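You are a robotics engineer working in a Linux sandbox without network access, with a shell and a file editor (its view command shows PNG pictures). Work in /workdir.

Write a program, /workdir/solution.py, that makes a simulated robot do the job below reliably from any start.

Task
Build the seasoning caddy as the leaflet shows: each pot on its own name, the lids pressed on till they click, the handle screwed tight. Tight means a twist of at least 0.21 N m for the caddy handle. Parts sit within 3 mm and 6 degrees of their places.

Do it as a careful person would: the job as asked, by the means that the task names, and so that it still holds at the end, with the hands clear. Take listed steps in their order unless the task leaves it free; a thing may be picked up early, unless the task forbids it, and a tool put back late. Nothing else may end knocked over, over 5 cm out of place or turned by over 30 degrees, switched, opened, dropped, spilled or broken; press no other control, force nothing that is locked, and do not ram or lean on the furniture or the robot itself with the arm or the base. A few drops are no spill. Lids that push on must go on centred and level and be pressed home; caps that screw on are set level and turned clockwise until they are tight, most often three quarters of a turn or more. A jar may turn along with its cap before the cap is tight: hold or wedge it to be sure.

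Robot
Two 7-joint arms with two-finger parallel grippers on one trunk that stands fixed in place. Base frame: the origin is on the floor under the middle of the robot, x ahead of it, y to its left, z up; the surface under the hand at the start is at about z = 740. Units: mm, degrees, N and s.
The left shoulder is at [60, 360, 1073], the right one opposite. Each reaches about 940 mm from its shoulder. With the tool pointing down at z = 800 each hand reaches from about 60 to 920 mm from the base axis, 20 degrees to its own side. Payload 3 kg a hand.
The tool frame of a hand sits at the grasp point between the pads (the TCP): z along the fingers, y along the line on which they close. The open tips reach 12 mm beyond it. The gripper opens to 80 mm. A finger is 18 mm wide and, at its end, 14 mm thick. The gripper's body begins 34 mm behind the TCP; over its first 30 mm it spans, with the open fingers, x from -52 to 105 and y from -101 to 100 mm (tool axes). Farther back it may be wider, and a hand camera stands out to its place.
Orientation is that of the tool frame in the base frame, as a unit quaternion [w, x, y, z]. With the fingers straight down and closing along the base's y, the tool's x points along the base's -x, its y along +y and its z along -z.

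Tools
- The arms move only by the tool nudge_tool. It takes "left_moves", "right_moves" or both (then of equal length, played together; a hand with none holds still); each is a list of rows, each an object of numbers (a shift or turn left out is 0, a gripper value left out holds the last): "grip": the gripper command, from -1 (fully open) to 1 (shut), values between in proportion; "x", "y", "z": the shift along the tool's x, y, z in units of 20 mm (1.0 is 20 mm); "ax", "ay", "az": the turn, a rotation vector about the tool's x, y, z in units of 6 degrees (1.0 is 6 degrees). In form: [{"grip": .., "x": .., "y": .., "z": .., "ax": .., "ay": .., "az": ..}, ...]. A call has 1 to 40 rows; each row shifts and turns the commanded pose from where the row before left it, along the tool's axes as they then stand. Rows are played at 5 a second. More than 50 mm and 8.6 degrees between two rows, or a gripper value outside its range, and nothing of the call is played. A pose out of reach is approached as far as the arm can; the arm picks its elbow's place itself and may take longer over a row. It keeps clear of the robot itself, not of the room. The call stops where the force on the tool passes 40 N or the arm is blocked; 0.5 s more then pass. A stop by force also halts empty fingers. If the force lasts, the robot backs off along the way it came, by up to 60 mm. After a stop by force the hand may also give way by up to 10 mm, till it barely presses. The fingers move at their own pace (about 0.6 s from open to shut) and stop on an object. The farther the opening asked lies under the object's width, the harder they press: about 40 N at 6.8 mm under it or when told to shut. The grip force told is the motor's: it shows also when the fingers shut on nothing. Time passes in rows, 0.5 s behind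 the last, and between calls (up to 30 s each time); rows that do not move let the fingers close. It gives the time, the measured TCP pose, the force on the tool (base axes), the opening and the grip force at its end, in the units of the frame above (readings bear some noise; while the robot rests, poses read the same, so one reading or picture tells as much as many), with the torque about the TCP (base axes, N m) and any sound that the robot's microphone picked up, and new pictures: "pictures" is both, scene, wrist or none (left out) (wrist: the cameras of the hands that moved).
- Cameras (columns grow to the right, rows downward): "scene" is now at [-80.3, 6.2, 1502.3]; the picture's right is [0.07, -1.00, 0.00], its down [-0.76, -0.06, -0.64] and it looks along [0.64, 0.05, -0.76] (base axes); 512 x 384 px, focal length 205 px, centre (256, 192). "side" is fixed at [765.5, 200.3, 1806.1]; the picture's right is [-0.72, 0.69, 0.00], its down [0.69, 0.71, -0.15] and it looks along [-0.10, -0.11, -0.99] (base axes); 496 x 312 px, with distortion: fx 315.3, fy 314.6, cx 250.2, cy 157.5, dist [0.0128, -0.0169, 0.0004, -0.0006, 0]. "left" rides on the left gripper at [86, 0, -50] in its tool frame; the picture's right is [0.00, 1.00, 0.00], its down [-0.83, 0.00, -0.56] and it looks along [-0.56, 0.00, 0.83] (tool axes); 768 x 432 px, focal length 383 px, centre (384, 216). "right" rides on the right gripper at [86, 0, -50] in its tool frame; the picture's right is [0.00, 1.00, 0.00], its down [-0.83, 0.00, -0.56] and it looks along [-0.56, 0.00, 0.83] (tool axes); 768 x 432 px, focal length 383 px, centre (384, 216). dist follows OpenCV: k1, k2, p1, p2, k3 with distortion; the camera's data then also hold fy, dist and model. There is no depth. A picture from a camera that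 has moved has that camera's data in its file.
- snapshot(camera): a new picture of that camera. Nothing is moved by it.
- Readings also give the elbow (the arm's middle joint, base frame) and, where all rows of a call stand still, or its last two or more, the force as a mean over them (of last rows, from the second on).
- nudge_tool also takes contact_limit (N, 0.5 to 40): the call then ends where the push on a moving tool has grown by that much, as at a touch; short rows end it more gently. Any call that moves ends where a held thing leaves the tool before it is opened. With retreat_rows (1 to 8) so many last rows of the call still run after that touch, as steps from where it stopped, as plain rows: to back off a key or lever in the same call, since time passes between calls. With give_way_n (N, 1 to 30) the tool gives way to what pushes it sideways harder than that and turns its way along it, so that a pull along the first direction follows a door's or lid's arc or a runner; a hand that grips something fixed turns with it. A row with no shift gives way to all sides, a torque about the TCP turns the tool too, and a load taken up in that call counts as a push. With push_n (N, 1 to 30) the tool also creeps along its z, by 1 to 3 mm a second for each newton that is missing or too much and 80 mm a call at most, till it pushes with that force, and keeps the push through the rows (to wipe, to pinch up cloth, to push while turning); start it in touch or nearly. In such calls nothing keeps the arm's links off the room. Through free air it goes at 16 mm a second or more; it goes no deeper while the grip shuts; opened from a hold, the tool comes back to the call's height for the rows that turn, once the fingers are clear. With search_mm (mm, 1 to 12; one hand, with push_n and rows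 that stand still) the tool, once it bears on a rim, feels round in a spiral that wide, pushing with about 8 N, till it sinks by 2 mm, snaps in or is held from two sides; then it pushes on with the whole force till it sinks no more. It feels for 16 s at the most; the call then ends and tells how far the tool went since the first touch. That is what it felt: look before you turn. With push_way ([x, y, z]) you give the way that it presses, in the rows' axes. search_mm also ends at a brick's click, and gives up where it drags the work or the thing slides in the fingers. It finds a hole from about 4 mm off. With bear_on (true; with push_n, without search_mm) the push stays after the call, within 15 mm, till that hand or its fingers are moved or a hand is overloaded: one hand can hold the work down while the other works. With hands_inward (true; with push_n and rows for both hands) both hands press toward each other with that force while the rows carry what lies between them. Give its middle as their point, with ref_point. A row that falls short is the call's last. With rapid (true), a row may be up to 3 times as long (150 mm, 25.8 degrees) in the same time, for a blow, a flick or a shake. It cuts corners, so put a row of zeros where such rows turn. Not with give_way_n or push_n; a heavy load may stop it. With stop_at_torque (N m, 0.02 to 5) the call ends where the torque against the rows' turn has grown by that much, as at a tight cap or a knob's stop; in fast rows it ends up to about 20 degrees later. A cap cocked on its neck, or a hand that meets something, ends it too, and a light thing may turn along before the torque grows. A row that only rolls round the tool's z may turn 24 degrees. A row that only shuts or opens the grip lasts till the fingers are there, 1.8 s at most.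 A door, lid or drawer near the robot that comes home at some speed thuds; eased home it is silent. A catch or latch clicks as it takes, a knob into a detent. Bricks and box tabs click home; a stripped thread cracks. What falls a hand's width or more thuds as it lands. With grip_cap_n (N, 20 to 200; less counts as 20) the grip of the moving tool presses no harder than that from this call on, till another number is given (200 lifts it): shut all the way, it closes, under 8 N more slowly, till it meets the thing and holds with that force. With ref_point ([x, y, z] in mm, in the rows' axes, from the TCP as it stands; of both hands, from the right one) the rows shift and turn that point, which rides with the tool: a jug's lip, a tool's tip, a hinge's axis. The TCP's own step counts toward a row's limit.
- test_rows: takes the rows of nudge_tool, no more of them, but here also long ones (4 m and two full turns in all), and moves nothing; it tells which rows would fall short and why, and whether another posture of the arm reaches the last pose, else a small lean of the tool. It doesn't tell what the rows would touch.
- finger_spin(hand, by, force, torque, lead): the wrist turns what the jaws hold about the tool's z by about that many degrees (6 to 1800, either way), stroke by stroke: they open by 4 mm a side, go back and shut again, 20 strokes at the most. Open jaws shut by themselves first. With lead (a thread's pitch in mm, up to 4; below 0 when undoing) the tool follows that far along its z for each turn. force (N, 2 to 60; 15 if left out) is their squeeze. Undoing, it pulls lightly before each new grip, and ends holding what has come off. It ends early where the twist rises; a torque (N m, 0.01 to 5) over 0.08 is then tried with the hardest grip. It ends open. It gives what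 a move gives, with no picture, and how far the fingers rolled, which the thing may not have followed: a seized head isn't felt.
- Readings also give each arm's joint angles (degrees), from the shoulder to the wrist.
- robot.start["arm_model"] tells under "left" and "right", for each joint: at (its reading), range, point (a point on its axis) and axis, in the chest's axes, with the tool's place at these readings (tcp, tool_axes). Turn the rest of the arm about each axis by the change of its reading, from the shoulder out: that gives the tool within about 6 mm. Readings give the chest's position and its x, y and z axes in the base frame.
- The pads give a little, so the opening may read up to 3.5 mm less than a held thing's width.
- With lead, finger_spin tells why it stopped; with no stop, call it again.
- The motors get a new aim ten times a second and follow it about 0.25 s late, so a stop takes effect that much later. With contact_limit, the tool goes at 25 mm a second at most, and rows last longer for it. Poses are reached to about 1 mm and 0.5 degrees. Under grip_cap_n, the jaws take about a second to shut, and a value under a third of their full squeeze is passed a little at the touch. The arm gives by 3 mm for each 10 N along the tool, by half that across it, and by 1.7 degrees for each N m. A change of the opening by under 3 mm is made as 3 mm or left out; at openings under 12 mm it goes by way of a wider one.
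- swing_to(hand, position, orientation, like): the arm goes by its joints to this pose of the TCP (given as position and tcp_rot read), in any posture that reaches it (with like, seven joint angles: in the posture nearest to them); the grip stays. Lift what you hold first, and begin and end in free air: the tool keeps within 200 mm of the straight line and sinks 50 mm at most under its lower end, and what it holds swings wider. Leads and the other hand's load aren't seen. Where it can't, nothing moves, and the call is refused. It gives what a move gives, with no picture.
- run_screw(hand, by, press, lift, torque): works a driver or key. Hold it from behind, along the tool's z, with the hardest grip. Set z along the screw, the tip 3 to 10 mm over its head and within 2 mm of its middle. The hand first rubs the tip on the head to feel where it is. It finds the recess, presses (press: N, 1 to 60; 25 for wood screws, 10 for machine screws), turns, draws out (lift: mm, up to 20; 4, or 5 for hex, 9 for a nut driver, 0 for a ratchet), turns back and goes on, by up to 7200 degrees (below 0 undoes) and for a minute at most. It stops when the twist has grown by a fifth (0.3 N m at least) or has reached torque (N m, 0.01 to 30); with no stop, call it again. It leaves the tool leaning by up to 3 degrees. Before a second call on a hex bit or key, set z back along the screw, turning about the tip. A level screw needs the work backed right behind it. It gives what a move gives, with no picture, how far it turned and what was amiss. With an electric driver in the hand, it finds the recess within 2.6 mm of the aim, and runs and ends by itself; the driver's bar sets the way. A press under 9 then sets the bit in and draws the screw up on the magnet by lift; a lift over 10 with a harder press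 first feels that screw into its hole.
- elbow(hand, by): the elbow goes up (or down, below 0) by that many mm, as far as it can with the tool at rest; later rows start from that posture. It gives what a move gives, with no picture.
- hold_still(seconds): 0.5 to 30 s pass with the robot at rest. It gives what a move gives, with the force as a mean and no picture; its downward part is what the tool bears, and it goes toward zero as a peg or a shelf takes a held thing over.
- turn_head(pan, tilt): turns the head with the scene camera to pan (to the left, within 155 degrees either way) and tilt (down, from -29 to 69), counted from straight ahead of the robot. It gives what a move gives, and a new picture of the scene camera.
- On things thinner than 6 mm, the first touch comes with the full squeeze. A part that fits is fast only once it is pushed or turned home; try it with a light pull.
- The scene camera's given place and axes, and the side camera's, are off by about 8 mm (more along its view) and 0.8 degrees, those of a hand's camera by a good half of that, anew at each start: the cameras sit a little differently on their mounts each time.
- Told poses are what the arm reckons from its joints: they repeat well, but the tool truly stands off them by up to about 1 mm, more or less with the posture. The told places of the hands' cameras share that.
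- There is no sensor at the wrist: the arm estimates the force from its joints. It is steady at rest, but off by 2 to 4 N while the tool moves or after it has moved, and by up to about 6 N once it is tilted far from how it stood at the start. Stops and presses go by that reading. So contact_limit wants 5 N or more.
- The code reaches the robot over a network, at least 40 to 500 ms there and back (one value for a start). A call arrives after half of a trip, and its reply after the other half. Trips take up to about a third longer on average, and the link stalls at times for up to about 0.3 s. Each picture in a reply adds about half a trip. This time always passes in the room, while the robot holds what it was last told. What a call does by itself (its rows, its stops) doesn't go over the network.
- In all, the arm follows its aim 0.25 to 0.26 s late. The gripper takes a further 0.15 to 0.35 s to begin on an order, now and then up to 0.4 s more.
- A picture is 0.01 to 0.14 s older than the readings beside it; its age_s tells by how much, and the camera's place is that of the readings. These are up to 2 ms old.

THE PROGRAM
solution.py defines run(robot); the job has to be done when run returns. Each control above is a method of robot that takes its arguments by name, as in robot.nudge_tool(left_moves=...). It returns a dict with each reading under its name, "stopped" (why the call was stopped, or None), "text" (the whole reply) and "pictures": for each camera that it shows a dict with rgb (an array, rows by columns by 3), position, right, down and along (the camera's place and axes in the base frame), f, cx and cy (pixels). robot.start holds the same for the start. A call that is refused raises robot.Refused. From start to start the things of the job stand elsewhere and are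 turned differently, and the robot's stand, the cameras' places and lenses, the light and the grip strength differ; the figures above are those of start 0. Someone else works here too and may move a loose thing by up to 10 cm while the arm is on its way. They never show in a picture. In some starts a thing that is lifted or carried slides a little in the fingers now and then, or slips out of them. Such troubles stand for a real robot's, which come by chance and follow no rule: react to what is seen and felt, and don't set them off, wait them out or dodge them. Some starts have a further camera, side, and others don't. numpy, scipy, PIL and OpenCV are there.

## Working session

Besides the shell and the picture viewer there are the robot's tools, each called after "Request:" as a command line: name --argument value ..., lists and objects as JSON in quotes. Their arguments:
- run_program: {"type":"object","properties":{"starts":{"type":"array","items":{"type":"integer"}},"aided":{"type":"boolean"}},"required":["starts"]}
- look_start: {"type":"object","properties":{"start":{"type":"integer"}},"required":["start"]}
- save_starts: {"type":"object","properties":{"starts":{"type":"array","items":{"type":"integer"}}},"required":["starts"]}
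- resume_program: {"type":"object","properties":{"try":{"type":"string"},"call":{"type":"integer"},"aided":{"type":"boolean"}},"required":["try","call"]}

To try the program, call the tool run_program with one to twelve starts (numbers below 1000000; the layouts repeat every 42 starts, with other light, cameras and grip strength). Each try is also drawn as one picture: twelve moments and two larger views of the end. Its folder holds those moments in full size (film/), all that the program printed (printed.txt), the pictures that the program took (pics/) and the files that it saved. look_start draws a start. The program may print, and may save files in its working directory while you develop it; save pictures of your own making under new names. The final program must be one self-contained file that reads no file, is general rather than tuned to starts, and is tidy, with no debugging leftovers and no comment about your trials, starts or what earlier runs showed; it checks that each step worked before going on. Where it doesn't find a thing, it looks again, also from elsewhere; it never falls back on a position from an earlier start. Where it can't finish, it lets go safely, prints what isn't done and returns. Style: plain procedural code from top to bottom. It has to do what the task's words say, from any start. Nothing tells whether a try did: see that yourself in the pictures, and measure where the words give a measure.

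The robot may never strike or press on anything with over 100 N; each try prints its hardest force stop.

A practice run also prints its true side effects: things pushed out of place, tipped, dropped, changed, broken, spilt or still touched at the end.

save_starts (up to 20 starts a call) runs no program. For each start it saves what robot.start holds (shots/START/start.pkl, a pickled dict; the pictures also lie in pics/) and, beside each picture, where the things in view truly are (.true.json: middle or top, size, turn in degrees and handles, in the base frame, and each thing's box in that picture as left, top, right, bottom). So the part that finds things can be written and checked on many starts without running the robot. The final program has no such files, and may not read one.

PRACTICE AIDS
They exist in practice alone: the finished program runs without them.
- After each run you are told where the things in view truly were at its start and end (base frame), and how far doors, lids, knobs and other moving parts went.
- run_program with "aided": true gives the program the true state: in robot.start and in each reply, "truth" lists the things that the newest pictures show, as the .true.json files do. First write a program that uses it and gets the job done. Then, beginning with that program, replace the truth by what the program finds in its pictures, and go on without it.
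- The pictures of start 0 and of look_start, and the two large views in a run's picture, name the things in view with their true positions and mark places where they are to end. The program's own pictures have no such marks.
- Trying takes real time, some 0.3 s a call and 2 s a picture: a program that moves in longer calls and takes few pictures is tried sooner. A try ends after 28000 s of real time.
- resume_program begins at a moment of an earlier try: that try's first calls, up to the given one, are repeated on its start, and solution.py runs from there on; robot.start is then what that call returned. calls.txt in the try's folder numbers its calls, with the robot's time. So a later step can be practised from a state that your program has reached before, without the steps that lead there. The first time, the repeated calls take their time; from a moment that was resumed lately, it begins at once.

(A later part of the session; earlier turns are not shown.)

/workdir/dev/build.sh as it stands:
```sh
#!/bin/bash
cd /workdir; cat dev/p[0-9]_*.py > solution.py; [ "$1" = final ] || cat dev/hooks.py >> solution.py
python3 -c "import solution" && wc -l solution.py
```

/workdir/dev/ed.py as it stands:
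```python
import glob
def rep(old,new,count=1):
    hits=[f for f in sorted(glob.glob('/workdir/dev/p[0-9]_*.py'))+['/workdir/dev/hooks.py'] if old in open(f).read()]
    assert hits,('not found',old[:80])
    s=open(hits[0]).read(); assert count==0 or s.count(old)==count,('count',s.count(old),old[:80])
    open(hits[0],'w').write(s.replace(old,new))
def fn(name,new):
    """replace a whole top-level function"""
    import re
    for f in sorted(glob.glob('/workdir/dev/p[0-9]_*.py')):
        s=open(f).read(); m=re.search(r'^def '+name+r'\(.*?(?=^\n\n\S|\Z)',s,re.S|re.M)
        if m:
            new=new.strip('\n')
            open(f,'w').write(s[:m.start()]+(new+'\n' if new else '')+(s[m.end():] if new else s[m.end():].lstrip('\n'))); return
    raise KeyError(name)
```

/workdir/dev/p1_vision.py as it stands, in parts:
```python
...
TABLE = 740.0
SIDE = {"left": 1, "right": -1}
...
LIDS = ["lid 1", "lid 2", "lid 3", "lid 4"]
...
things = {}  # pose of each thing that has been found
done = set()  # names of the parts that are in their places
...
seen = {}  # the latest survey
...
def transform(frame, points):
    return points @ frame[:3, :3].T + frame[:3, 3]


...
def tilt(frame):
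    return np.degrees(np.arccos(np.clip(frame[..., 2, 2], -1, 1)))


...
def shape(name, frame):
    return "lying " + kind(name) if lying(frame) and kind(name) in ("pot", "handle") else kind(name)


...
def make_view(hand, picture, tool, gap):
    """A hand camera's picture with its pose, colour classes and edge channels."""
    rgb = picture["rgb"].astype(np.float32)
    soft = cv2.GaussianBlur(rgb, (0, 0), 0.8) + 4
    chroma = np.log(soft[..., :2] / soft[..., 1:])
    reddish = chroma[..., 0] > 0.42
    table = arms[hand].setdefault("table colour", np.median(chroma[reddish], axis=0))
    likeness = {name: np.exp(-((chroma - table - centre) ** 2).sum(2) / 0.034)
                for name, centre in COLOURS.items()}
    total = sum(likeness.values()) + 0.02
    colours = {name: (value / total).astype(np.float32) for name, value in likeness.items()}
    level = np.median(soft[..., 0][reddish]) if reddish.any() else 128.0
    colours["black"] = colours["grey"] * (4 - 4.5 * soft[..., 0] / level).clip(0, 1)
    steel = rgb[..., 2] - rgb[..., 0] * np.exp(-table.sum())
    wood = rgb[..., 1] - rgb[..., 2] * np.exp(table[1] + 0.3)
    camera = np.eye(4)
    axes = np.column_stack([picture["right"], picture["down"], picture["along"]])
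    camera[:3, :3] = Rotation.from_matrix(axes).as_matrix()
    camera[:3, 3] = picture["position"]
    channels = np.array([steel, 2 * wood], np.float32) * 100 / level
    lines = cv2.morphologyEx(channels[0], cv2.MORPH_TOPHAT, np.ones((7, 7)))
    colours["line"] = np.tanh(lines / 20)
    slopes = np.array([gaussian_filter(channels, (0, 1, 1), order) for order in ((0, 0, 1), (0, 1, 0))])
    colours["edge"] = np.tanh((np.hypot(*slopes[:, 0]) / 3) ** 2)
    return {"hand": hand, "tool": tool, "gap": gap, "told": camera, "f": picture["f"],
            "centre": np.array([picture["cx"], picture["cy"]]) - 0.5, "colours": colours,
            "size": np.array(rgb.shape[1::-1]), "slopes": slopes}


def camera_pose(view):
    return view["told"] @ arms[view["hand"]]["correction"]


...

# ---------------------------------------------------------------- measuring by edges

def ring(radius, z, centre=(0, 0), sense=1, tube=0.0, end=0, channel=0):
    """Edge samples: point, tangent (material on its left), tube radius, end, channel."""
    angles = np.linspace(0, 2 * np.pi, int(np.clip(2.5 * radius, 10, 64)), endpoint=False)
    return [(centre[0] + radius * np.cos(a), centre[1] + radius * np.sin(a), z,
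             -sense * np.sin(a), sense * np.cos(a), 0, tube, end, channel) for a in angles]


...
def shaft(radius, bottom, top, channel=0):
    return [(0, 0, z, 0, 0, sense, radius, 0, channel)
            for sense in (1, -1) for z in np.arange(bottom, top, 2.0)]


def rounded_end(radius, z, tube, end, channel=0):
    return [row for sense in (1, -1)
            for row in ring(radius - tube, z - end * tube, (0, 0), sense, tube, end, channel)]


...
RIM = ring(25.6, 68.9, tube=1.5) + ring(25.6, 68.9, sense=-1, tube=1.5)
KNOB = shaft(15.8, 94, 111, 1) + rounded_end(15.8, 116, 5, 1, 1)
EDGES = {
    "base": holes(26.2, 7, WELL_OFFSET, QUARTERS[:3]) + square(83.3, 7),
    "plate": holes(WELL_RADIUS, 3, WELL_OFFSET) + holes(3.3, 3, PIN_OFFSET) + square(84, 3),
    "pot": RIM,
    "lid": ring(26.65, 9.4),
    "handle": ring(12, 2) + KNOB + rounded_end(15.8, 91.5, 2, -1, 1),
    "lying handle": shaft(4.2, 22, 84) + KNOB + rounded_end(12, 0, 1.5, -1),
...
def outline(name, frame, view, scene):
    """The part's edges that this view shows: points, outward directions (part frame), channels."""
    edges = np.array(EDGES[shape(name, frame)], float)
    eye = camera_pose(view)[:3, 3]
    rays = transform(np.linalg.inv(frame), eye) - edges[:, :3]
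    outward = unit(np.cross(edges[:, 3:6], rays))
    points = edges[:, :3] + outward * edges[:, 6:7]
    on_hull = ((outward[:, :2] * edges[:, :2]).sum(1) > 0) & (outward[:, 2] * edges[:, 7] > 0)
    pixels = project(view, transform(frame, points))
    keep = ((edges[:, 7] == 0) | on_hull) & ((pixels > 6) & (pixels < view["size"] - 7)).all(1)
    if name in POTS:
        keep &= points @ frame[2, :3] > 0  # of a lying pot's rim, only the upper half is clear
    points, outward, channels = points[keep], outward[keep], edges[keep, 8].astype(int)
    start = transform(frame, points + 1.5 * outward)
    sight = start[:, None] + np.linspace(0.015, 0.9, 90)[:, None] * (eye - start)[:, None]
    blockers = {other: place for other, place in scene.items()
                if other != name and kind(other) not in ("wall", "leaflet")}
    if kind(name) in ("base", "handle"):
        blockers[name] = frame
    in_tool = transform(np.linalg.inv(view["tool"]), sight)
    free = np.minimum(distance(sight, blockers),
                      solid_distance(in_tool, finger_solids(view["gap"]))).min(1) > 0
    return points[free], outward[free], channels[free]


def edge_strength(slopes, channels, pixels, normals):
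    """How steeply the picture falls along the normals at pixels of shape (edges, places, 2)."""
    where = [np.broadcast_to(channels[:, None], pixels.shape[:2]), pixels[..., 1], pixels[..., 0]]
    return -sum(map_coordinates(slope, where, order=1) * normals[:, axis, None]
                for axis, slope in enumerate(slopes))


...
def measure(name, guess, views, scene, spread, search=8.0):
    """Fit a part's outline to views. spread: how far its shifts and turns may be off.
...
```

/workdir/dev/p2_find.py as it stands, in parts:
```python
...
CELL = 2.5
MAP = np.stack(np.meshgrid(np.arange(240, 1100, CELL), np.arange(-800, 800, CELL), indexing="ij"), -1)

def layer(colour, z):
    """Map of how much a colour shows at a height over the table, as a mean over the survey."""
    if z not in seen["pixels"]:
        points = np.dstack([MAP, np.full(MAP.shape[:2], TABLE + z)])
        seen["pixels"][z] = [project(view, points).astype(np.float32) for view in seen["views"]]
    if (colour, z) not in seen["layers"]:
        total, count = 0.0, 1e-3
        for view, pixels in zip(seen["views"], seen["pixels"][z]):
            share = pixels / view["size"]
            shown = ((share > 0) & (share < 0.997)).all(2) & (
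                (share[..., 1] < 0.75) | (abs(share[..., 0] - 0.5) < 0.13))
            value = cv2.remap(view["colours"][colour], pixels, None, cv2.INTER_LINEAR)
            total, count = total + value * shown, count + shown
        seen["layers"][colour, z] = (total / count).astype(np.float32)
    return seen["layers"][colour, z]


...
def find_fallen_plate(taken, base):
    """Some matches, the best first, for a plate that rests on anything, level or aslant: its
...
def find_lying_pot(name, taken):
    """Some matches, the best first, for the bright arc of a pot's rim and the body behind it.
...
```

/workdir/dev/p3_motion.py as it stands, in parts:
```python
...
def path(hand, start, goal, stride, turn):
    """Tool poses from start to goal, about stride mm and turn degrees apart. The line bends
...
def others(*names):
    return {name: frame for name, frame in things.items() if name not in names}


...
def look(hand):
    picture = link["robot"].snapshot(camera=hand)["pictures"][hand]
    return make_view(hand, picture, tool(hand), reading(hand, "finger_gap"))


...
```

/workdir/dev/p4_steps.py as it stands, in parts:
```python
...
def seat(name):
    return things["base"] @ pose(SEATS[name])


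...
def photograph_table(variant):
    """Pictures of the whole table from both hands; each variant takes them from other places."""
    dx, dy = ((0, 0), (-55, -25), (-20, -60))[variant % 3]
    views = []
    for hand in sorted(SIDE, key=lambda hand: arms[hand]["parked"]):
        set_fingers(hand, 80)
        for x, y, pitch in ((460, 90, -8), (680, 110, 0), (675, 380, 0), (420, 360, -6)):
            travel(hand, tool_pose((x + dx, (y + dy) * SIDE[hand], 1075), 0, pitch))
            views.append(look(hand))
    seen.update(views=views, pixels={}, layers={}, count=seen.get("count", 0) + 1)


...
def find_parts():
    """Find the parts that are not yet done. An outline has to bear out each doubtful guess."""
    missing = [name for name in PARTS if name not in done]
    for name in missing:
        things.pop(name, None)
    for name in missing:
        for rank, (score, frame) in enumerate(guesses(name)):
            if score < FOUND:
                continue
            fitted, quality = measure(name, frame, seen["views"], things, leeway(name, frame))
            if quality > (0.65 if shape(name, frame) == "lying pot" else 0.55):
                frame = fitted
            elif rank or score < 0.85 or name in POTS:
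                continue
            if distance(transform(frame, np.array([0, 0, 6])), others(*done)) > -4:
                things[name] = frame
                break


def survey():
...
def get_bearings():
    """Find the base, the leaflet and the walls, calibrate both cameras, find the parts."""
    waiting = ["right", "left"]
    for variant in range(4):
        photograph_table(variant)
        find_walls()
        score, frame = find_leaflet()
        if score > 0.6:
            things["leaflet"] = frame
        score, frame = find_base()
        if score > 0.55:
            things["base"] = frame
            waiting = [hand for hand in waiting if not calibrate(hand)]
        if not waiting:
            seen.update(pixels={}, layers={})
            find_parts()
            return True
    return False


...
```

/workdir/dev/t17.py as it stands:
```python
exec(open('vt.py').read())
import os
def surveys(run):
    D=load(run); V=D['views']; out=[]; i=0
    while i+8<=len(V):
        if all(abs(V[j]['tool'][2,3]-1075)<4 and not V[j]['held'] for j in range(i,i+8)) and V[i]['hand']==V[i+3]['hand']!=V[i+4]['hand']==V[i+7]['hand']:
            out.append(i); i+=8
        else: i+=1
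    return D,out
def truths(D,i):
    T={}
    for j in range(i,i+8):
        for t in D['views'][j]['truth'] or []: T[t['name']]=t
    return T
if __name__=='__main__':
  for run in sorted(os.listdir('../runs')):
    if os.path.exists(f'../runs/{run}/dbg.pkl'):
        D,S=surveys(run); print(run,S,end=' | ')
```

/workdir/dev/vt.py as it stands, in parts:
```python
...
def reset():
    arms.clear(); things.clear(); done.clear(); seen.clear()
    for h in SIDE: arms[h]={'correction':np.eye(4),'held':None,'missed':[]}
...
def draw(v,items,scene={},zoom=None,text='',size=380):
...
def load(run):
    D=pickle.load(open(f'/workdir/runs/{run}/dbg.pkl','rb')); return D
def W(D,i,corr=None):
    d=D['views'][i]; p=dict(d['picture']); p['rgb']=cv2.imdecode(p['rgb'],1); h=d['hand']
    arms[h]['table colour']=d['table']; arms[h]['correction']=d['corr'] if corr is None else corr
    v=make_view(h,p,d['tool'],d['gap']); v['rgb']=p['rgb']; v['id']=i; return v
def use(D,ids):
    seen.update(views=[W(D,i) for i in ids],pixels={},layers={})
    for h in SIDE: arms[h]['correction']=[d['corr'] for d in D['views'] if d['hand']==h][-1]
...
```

```bash
cd /workdir; free -m; for s in 63 61; do ls -la runs/039_start$s | head -12; cat runs/039_start$s/printed.txt | tail -5; tail -3 runs/039_start$s/calls.txt; done; dmesg 2>/dev/null | tail -5; cat /sys/fs/cgroup/memory.max /sys/fs/cgroup/memory.events /sys/fs/cgroup/memory.peak 2>/dev/null; grep -n "lid" runs/039_start60/trace.txt | grep -v "find_lid\|measure  lid . #\(0\|2[0-9]\) " | cut -c1-200 | sed -n 20,75p
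```

```text
               total        used        free      shared  buff/cache   available
Mem:            3984         342        3542          13         327        3642
Swap:              0           0           0
total 1500
drwxr-xr-x  4 agent agent    4096 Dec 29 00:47 .
drwxr-xr-x 82 agent agent    4096 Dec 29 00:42 ..
-rw-r--r--  1 agent agent    1784 Jan  1  1970 calls.txt
drwxr-xr-x  2 agent agent    4096 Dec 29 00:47 film
-rw-r--r--  1 agent agent 1441762 Jan  1  1970 film.png
drwxr-xr-x  2 agent agent    4096 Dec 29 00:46 pics
-rw-r--r--  1 agent agent       0 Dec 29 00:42 printed.txt
-rw-r--r--  1 agent agent   71428 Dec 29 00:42 solution.py
86 182.4 s nudge_tool
87 187.8 s nudge_tool
88 191.0 s nudge_tool
total 1588
drwxr-xr-x  4 agent agent    4096 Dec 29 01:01 .
drwxr-xr-x 82 agent agent    4096 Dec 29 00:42 ..
-rw-r--r--  1 agent agent    8763 Jan  1  1970 calls.txt
drwxr-xr-x  2 agent agent    4096 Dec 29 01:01 film
-rw-r--r--  1 agent agent 1523583 Jan  1  1970 film.png
drwxr-xr-x  2 agent agent    4096 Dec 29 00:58 pics
-rw-r--r--  1 agent agent       0 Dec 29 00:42 printed.txt
-rw-r--r--  1 agent agent   71428 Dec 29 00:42 solution.py
395 642.4 s nudge_tool
396 644.8 s swing_to
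397 644.9 s snapshot
315:   418    measure HELD lid 2 #44 q0.84 step [-0.9 -0.5 -0.2  0.   0.1 -0. ] at [ 814.3 -235.9  778.4] tilt 0.3 truth-est [-1.3  0.9  0.6] tilt 0
316:   418    measure HELD lid 2 #44 q0.84 step [-0.8 -0.5  3.8  0.   0.1 -0. ] at [ 814.4 -235.8  778.4] tilt 0.3 truth-est [-1.4  0.8  0.6] tilt 0
317:   418    measure HELD lid 2 #44 q0.84 step [-0.7 -0.5  7.7  0.   0.1 -0. ] at [ 814.4 -235.8  778.3] tilt 0.3 truth-est [-1.4  0.8  0.7] tilt 0
318:   418    measure HELD lid 2 #44 q0.29 step [ 4.8 -0.9  1.4 -0.  -0.   0. ] at [ 819.9 -235.3  768. ] tilt 0.4 truth-est [-6.9  0.3 11. ] tilt 0
320:   418   > insert right lid 2 120.01
322:   424    measure HELD lid 2 #45 q0.70 step [ 0.2  0.3  0.   0.   0.1 -0. ] at [591.6   9.1 884.5] tilt 0.5 truth-est [-0.6 -0.1  0.5] tilt 1
323:   424    measure HELD lid 2 #45 q0.70 step [ 0.2  0.3  4.   0.   0.1 -0. ] at [591.7   9.1 884.4] tilt 0.5 truth-est [-0.7 -0.1  0.6] tilt 1
324:   424    measure HELD lid 2 #45 q0.73 step [ 0.2  0.3  7.9  0.   0.1 -0. ] at [591.7   9.1 884.4] tilt 0.5 truth-est [-0.7 -0.1  0.6] tilt 1
325:   424    measure HELD lid 2 #45 q0.13 step [ 0.2  1.3  0.9 -0.  -0.   0. ] at [591.1   9.9 873.4] tilt 0.4 truth-est [-0.1 -0.9 11.6] tilt 1
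343:   448   measure  lid 2 #46 q1.00 step [-0.8  2.  -1.1  0.  -0.1 -0. ] at [595.1  10.2 822.9] tilt 0.1 truth-est [-2.1 -0.2  1.1] tilt 0
344:   448   < tick_off lid 2 = True
346:   448  > fit_part lid 4
347:   448   < tick_off lid 4 = False
348:   448   > pick lid 4 (15.30 left (25 15 38 0 0 False) 0 -23.91 <[516.2 -81.3 810. ] y-85.3 t0.0> 41.29)
354:   460     measure  lid 4 #47 q1.00 step [-0.   0.8 -0.3 -0.  -0.  -0. ] at [764.2  48.7 754.2] tilt 0.0 truth-est [ 0.8  0.3 -0.2] tilt 0
360:   472    measure HELD lid 4 #48 q0.86 step [-0.3 -1.1  0.3  0.  -0.  -0. ] at [763.8  48.3 778.9] tilt 0.1 truth-est [ 1.2 -0.3  0.1] tilt 0
361:   472    measure HELD lid 4 #48 q0.86 step [-0.3 -1.1  4.3  0.  -0.  -0. ] at [763.8  48.3 778.9] tilt 0.1 truth-est [ 1.2 -0.3  0.1] tilt 0
362:   472    measure HELD lid 4 #48 q0.86 step [-0.2 -1.1  8.2  0.  -0.  -0. ] at [763.8  48.3 778.8] tilt 0.1 truth-est [ 1.2 -0.3  0.2] tilt 0
363:   472    measure HELD lid 4 #48 q0.29 step [ 5.2 -1.3  1.8  0.  -0.  -0. ] at [768.7  45.9 768.4] tilt 0.1 truth-est [-3.7  2.1 10.6] tilt 0
365:   472   > insert left lid 4 41.29
367:   477    measure HELD lid 4 #49 q0.77 step [ 0.2  0.1 -0.5  0.   0.  -0. ] at [516.9 -82.2 884.1] tilt 0.1 truth-est [ 1.1 -0.8 -0.1] tilt 0
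368:   477    measure HELD lid 4 #49 q0.77 step [ 0.3  0.   3.2  0.   0.  -0. ] at [517.  -82.3 883.8] tilt 0.1 truth-est [ 1.  -0.7  0.2] tilt 0
369:   477    measure HELD lid 4 #49 q0.74 step [ 0.7 -0.1  6.8  0.   0.  -0. ] at [517.1 -82.7 883.4] tilt 0.1 truth-est [ 0.9 -0.3  0.6] tilt 0
370:   477    measure HELD lid 4 #49 q0.14 step [ 3.2  3.4  2.3  0.  -0.  -0. ] at [521.4 -81.8 874.9] tilt 0.1 truth-est [-3.4 -1.2  9.1] tilt 0
387:   499   measure  lid 4 #50 q0.77 step [ 0.9  0.5 -0.3  0.1 -0.2 -0. ] at [515.2 -81.9 823.7] tilt 0.3 truth-est [ 0.8 -0.1  0.3] tilt 0
388:   499   < tick_off lid 4 = True
390:   499  > fit_part lid 3
391:   499   < tick_off lid 3 = False
392:   499   > pick lid 3 (23.24 left (25 15 38 0 0 False) 0 -8.25 <[507.8   2.6 810. ] y-85.3 t0.0> 46.73)
396:   507     measure  lid 3 #51 q1.00 step [-0.6  2.8 -0.6 -0.   0.  -0. ] at [455.9 305.4 754. ] tilt 0.0 truth-est [ 1.1 -0.4 -0. ] tilt 0
402:   519    measure HELD lid 3 #52 q0.84 step [ 0.4 -1.  -0.  -0.   0.1  0. ] at [456.  304.2 779.1] tilt 0.3 truth-est [ 1.  -0.2 -0.1] tilt 0
403:   519    measure HELD lid 3 #52 q0.84 step [ 0.5 -1.   3.9 -0.   0.1  0. ] at [456.  304.2 779. ] tilt 0.4 truth-est [ 1.  -0.2 -0. ] tilt 0
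404:   519    measure HELD lid 3 #52 q0.84 step [ 0.5 -0.9  7.8 -0.   0.1  0. ] at [456.1 304.2 778.9] tilt 0.4 truth-est [ 0.9 -0.2  0.1] tilt 0
405:   519    measure HELD lid 3 #52 q0.32 step [ 4.4 -0.6  3.4  0.  -0.  -0. ] at [460.  304.  770.5] tilt 0.3 truth-est [-3.  -0.   8.5] tilt 0
407:   519   > insert left lid 3 46.73
409:   525    measure HELD lid 3 #53 q0.73 step [ 0.2 -0.6  0.4 -0.  -0.   0. ] at [506.9   1.6 884.5] tilt 0.1 truth-est [ 1.1 -0.6  0.5] tilt 1
410:   525    measure HELD lid 3 #53 q0.76 step [ 0.4 -0.6  4.2 -0.  -0.   0. ] at [507.    1.5 884.3] tilt 0.1 truth-est [ 1.  -0.5  0.7] tilt 1
411:   525    measure HELD lid 3 #53 q0.17 step [-2.9 -3.7  0.2 -0.  -0.   0. ] at [502.6   1.1 876.3] tilt 0.1 truth-est [ 5.4 -0.1  8.7] tilt 1
412:   525    measure HELD lid 3 #53 q0.11 step [ 0.4 -3.6 -0.4 -0.  -0.   0. ] at [505.2  -0.9 871.7] tilt 0.1 truth-est [ 2.8  1.9 13.3] tilt 1
426:   546   measure  lid 3 #54 q0.41 step [-0.9 -1.3  1.   0.1 -0.1 -0. ] at [506.2   3.5 825. ] tilt 0.2 truth-est [ 2.8 -2.5 -1. ] tilt 0
449:   568   < find_in_seat lid 3 = (1.09 <[512.5   0.  810. ] y-85.3 t0.0>)
450:   568   measure  lid 3 #55 q0.48 step [-2.  -1.7  0.6  1.9  0.  -0.2] at [510.2   1.8 824.6] tilt 1.9 truth-est [-1.2 -0.8 -0.6] tilt 0
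455:   568  > fit_part lid 3
478:   596   < find_in_seat lid 3 = (1.09 <[510.   0. 810.] y-85.3 t0.0>)
479:   596   measure  lid 3 #63 q0.47 step [-2.3  0.8  0.2  0.8  0.2  0.9] at [510.4   2.3 824.1] tilt 0.8 truth-est [-1.4 -1.3 -0.1] tilt 0
484:   596  > fit_part lid 3
507:   625   < find_in_seat lid 3 = (1.09 <[507.5   0.  810. ] y-85.3 t0.0>)
508:   625   measure  lid 3 #71 q0.44 step [-2.6  1.5  3.   5.6  2.  -1.7] at [507.5   2.1 827. ] tilt 5.9 truth-est [ 1.5 -1.1 -3. ] tilt 0
513:   625  > fit_part lid 3
536:   651   < find_in_seat lid 3 = (1.09 <[512.5   0.  810. ] y-85.2 t0.0>)
537:   651   measure  lid 3 #79 q0.45 step [-1.2 -2.   1.6  2.2 -0.8 -0.7] at [509.9   1.2 825.6] tilt 2.3 truth-est [-0.9 -0.2 -1.6] tilt 0
542:   651  > fit_part lid 3
565:   684   < find_in_seat lid 3 = (1.09 <[510.   0. 810.] y-85.3 t0.0>)
566:   684   measure  lid 3 #87 q0.41 step [-1.6  0.5  1.   1.4 -0.5  0.4] at [510.    1.8 825. ] tilt 1.5 truth-est [-1.  -0.8 -1. ] tilt 0
571:   684  > fit_part lid 3
594:   715   < find_in_seat lid 3 = (1.09 <[510.   0. 810.] y-85.3 t0.0>)
```

```bash
cd /workdir/dev
cat > t20.py <<'E'
exec(open('t17.py').read().split("if __name__")[0])
import resource
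rss=lambda: resource.getrusage(resource.RUSAGE_SELF).ru_maxrss//1024
reset(); D=load('039_start60'); print('start',rss()); use(D,range(55,63)); d=D['views'][55]; things.update(d['things']); done.update(d['done']); print('views',rss())
ims=[]
for i in (46,50,54,55,56,58):
    v=W(D,i); n='lid 3' if i>50 else 'lid 2' if i==46 else 'lid 4'; T=seat(n)
    ims.append(draw(v,[(n,T,(0,255,0))],{k:x for k,x in D['views'][i]['things'].items()},text=str(i)))
cv2.imwrite('m.png',np.vstack([np.hstack(ims[:3]),np.hstack(ims[3:])]))
t=time.time(); find_parts(); print('parts',rss(),time.time()-t); find_fallen_plate(others('base'),things['base']); print('fallen',rss(),time.time()-t); find_lying_pot('herb pot',things); print(rss(),time.time()-t)
E
python3 t20.py
```

```text
start 111
views 306
parts 433 4.175621747970581
fallen 661 13.605555295944214
738 16.777076721191406
```

View /workdir/dev/m.png

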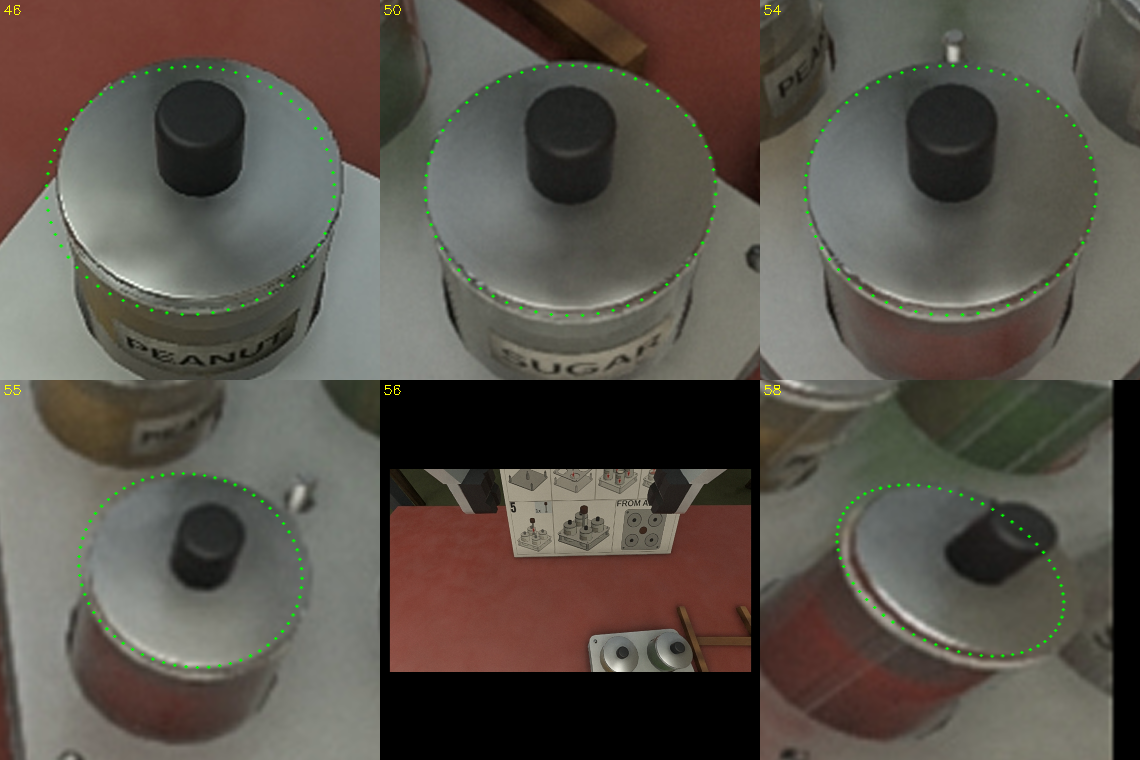

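```bash
cd /workdir/dev; cat > e_a.py <<'E'
from ed import *
fn('layer','''
def layer(colour, z):
    """Map of how much a colour shows at a height over the table, as a mean over the survey."""
    if (colour, z) not in seen["layers"]:
        cells = np.array([[0, CELL, MAP[0, 0, 0]], [CELL, 0, MAP[0, 0, 1]], [0, 0, TABLE + z], [0, 0, 1]])
        sums = np.zeros((2, *MAP.shape[:2]), np.float32)
        for view in seen["views"]:
            lens = np.c_[np.eye(3, 2) * view["f"], np.r_[view["centre"], 1], np.zeros(3)]
            to_pixels = lens @ np.linalg.inv(camera_pose(view)) @ cells
            sums += [cv2.warpPerspective(picture & view["past fingers"], to_pixels, MAP.shape[1::-1],
                                         flags=cv2.INTER_LINEAR | cv2.WARP_INVERSE_MAP)
                     for picture in (view["colours"][colour], 255)]
        seen["layers"][colour, z] = sums[0] / (sums[1] + 1)
    return seen["layers"][colour, z]
''')
rep('''    return {"hand": hand, "tool": tool, "gap": gap, "told": camera, "f": picture["f"],
            "centre": np.array([picture["cx"], picture["cy"]]) - 0.5, "colours": colours,
            "size": np.array(rgb.shape[1::-1]), "slopes": slopes}
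''','''    down, right = np.meshgrid(*[np.linspace(0, 1, size) for size in rgb.shape[:2]], indexing="ij")
    return {"hand": hand, "tool": tool, "gap": gap, "told": camera, "f": picture["f"],
            "centre": np.array([picture["cx"], picture["cy"]]) - 0.5,
            "size": np.array(rgb.shape[1::-1]), "slopes": slopes,
            "colours": {name: np.uint8(255 * share) for name, share in colours.items()},
            "past fingers": np.uint8(255 * ((down < 0.75) | (abs(right - 0.5) < 0.13)))}
''')
rep('(value / total).astype(np.float32) for name','value / total for name')
rep('seen.update(views=views, pixels={}, layers={}, count=seen.get("count", 0) + 1)\n','')
rep('''    views = []
    for hand in sorted(SIDE, key''','''    seen.update(views=[], layers={}, count=seen.get("count", 0) + 1)
    for hand in sorted(SIDE, key''')
rep('''(y + dy) * SIDE[hand], 1075), 0, pitch))
            views.append(look(hand))
    ''','''(y + dy) * SIDE[hand], 1075), 0, pitch))
            seen["views"].append(look(hand))
''')
rep('seen.update(pixels={}, layers={})','seen["layers"].clear()')
rep('''KNOB = shaft(15.8, 94, 111, 1) + rounded_end(15.8, 116, 5, 1, 1)
''','''KNOB = shaft(15.8, 94, 111, WOOD) + rounded_end(15.8, 116, 5, 1, WOOD)
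LID_KNOB = shaft(7.5, 15, 26, DARK) + rounded_end(7.5, 28, 1.5, 1, DARK) + rounded_end(7.5, 13, 0, -1, DARK)
''')
rep('rounded_end(15.8, 91.5, 2, -1, 1)','rounded_end(15.8, 91.5, 2, -1, WOOD)')
rep('channel=0','channel=STEEL',0)
rep('''# ---------------------------------------------------------------- measuring by edges

''','''# ---------------------------------------------------------------- measuring by edges

STEEL, WOOD, DARK = range(3)  # what an edge is bright in on the part's side


''')
rep('''    edges = np.array(EDGES[shape(name, frame)], float)
''','''    on_caddy = name in LIDS and frame[2, 3] > TABLE + 30 and view["gap"] > 20
    edges = np.array(EDGES[shape(name, frame)] + 2 * LID_KNOB * int(on_caddy), float)
''')
rep('''    where = [np.broadcast_to(channels[:, None], pixels.shape[:2]), pixels[..., 1], pixels[..., 0]]
    return -sum(map_coordinates(slope, where, order=1) * normals[:, axis, None]
                for axis, slope in enumerate(slopes))
''','''    where = [np.broadcast_to(channels[:, None] == WOOD, pixels.shape[:2]), pixels[..., 1], pixels[..., 0]]
    downhill = normals * np.where(channels == DARK, 1, -1)[:, None]
    return sum(map_coordinates(slope, where, order=1) * downhill[:, axis, None]
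               for axis, slope in enumerate(slopes))
''')
E
python3 e_a.py; sed -n '/^def photograph_table/,/^def guesses/p' p4_steps.py; python3 t20.py
cat > t21.py <<'E'
exec(open('t17.py').read().split("if __name__")[0])
# all measures of lids on the caddy, not held
out=[]
for run in [r for r in sorted(os.listdir('../runs')) if r>='037' and os.path.exists(f'../runs/{r}/dbg.pkl')]:
    D=load(run); reset()
    for e in D['log']:
        if e['name'] in LIDS and not e['held'] and e['guess'][2,3]>790 and e['truth']:
            vs=[W(D,i) for i in e['views']]; T,q=measure(e['name'],e['guess'],vs,e['scene'],e['spread'],*e['args'])
            c=lambda T: e['truth']['centre']-transform(T,np.array([0,0,14.]))
            out.append((len(vs),e['q'],q,*c(e['T']),*c(T),tilt(T)))
A=np.array(out); there=np.abs(A[:,3:6]).max(1)<10
for n in (1,8):
    B=A[there&(A[:,0]==n)]; print(n,len(B),'oldq',np.percentile(B[:,1],[0,10,50]),'newq',np.percentile(B[:,2],[0,10,50]),'old',B[:,3:6].mean(0),B[:,3:6].std(0),'new',B[:,6:9].mean(0),B[:,6:9].std(0),abs(B[:,6:]).max(0))
print('absent',A[~there][:,:3])
E
python3 t21.py
```

```text
def photograph_table(variant):
    """Pictures of the whole table from both hands; each variant takes them from other places."""
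    dx, dy = ((0, 0), (-55, -25), (-20, -60))[variant % 3]
    seen.update(views=[], layers={}, count=seen.get("count", 0) + 1)
    for hand in sorted(SIDE, key=lambda hand: arms[hand]["parked"]):
        set_fingers(hand, 80)
        for x, y, pitch in ((460, 90, -8), (680, 110, 0), (675, 380, 0), (420, 360, -6)):
            travel(hand, tool_pose((x + dx, (y + dy) * SIDE[hand], 1075), 0, pitch))
            seen["views"].append(look(hand))


def guesses(name):
start 112
views 261
parts 287 3.730494976043701
fallen 287 12.11597728729248
295 15.015084028244019
1 32 oldq [0.41 0.72 0.82] newq [0.7  0.77 0.82] old [-0.4  -0.54  1.09] [1.2  0.87 1.13] new [-0.22 -0.49  0.87] [1.11 0.77 1.16] [3.33 2.23 4.25 0.49]
8 9 oldq [0.41 0.43 0.46] newq [0.52 0.53 0.57] old [-0.53 -0.85 -1.41] [1.09 0.29 1.03] new [ 0.84  0.53 -2.17] [0.42 0.14 0.46] [1.56 0.77 2.82 5.12]
absent []
```

View /workdir/dev/m.png

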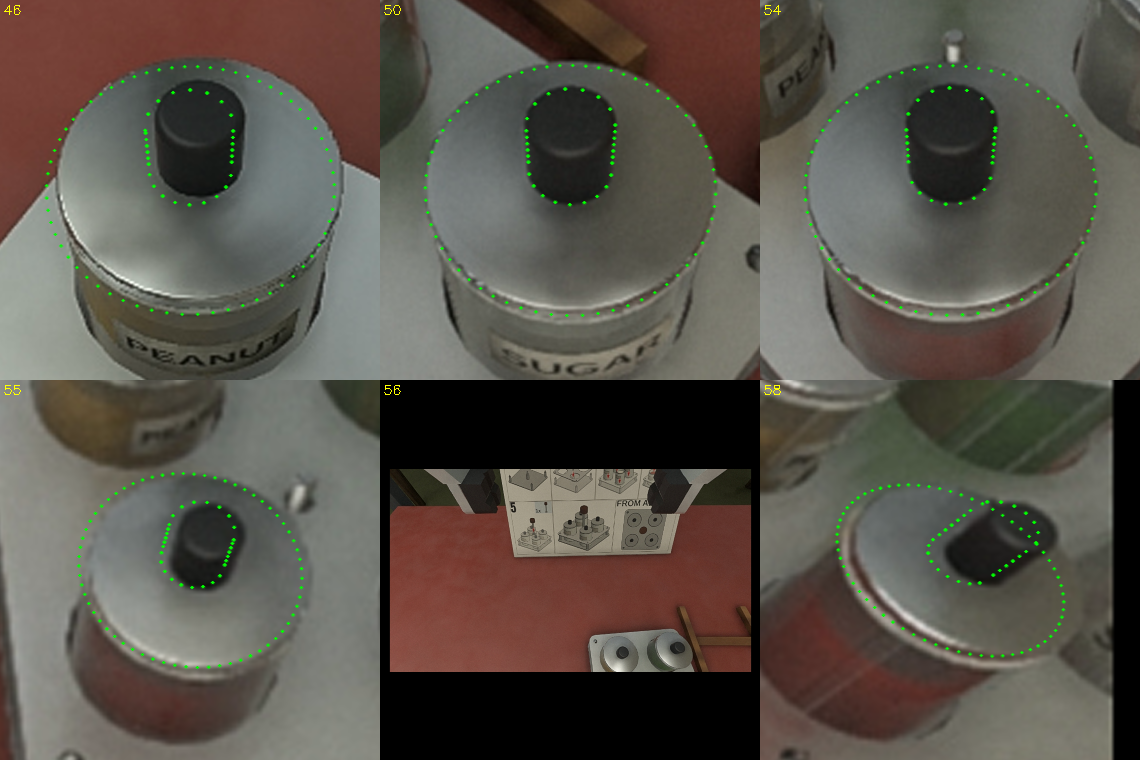

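```bash
cd /workdir/dev; python3 - <<'E'
from ed import *
rep('''            if quality > (0.65 if shape(name, frame) == "lying pot" else 0.55):''','''            if quality > {"lying pot": 0.65, "lid": 0.45}.get(shape(name, frame), 0.55):''')
E
./build.sh
(setsid nohup bash -c 'for i in $(seq 1 500); do echo $(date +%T) $(free -m | awk "/Mem/{print \$3}") $(ps -eo rss,comm --sort=-rss | head -7 | tail -6 | awk "{printf \"%d:%s \", \$1/1024, \$2}"); sleep 5; done' > /tmp/mem.log 2>&1 &) ; sleep 1
```

```text
1592 solution.py
```

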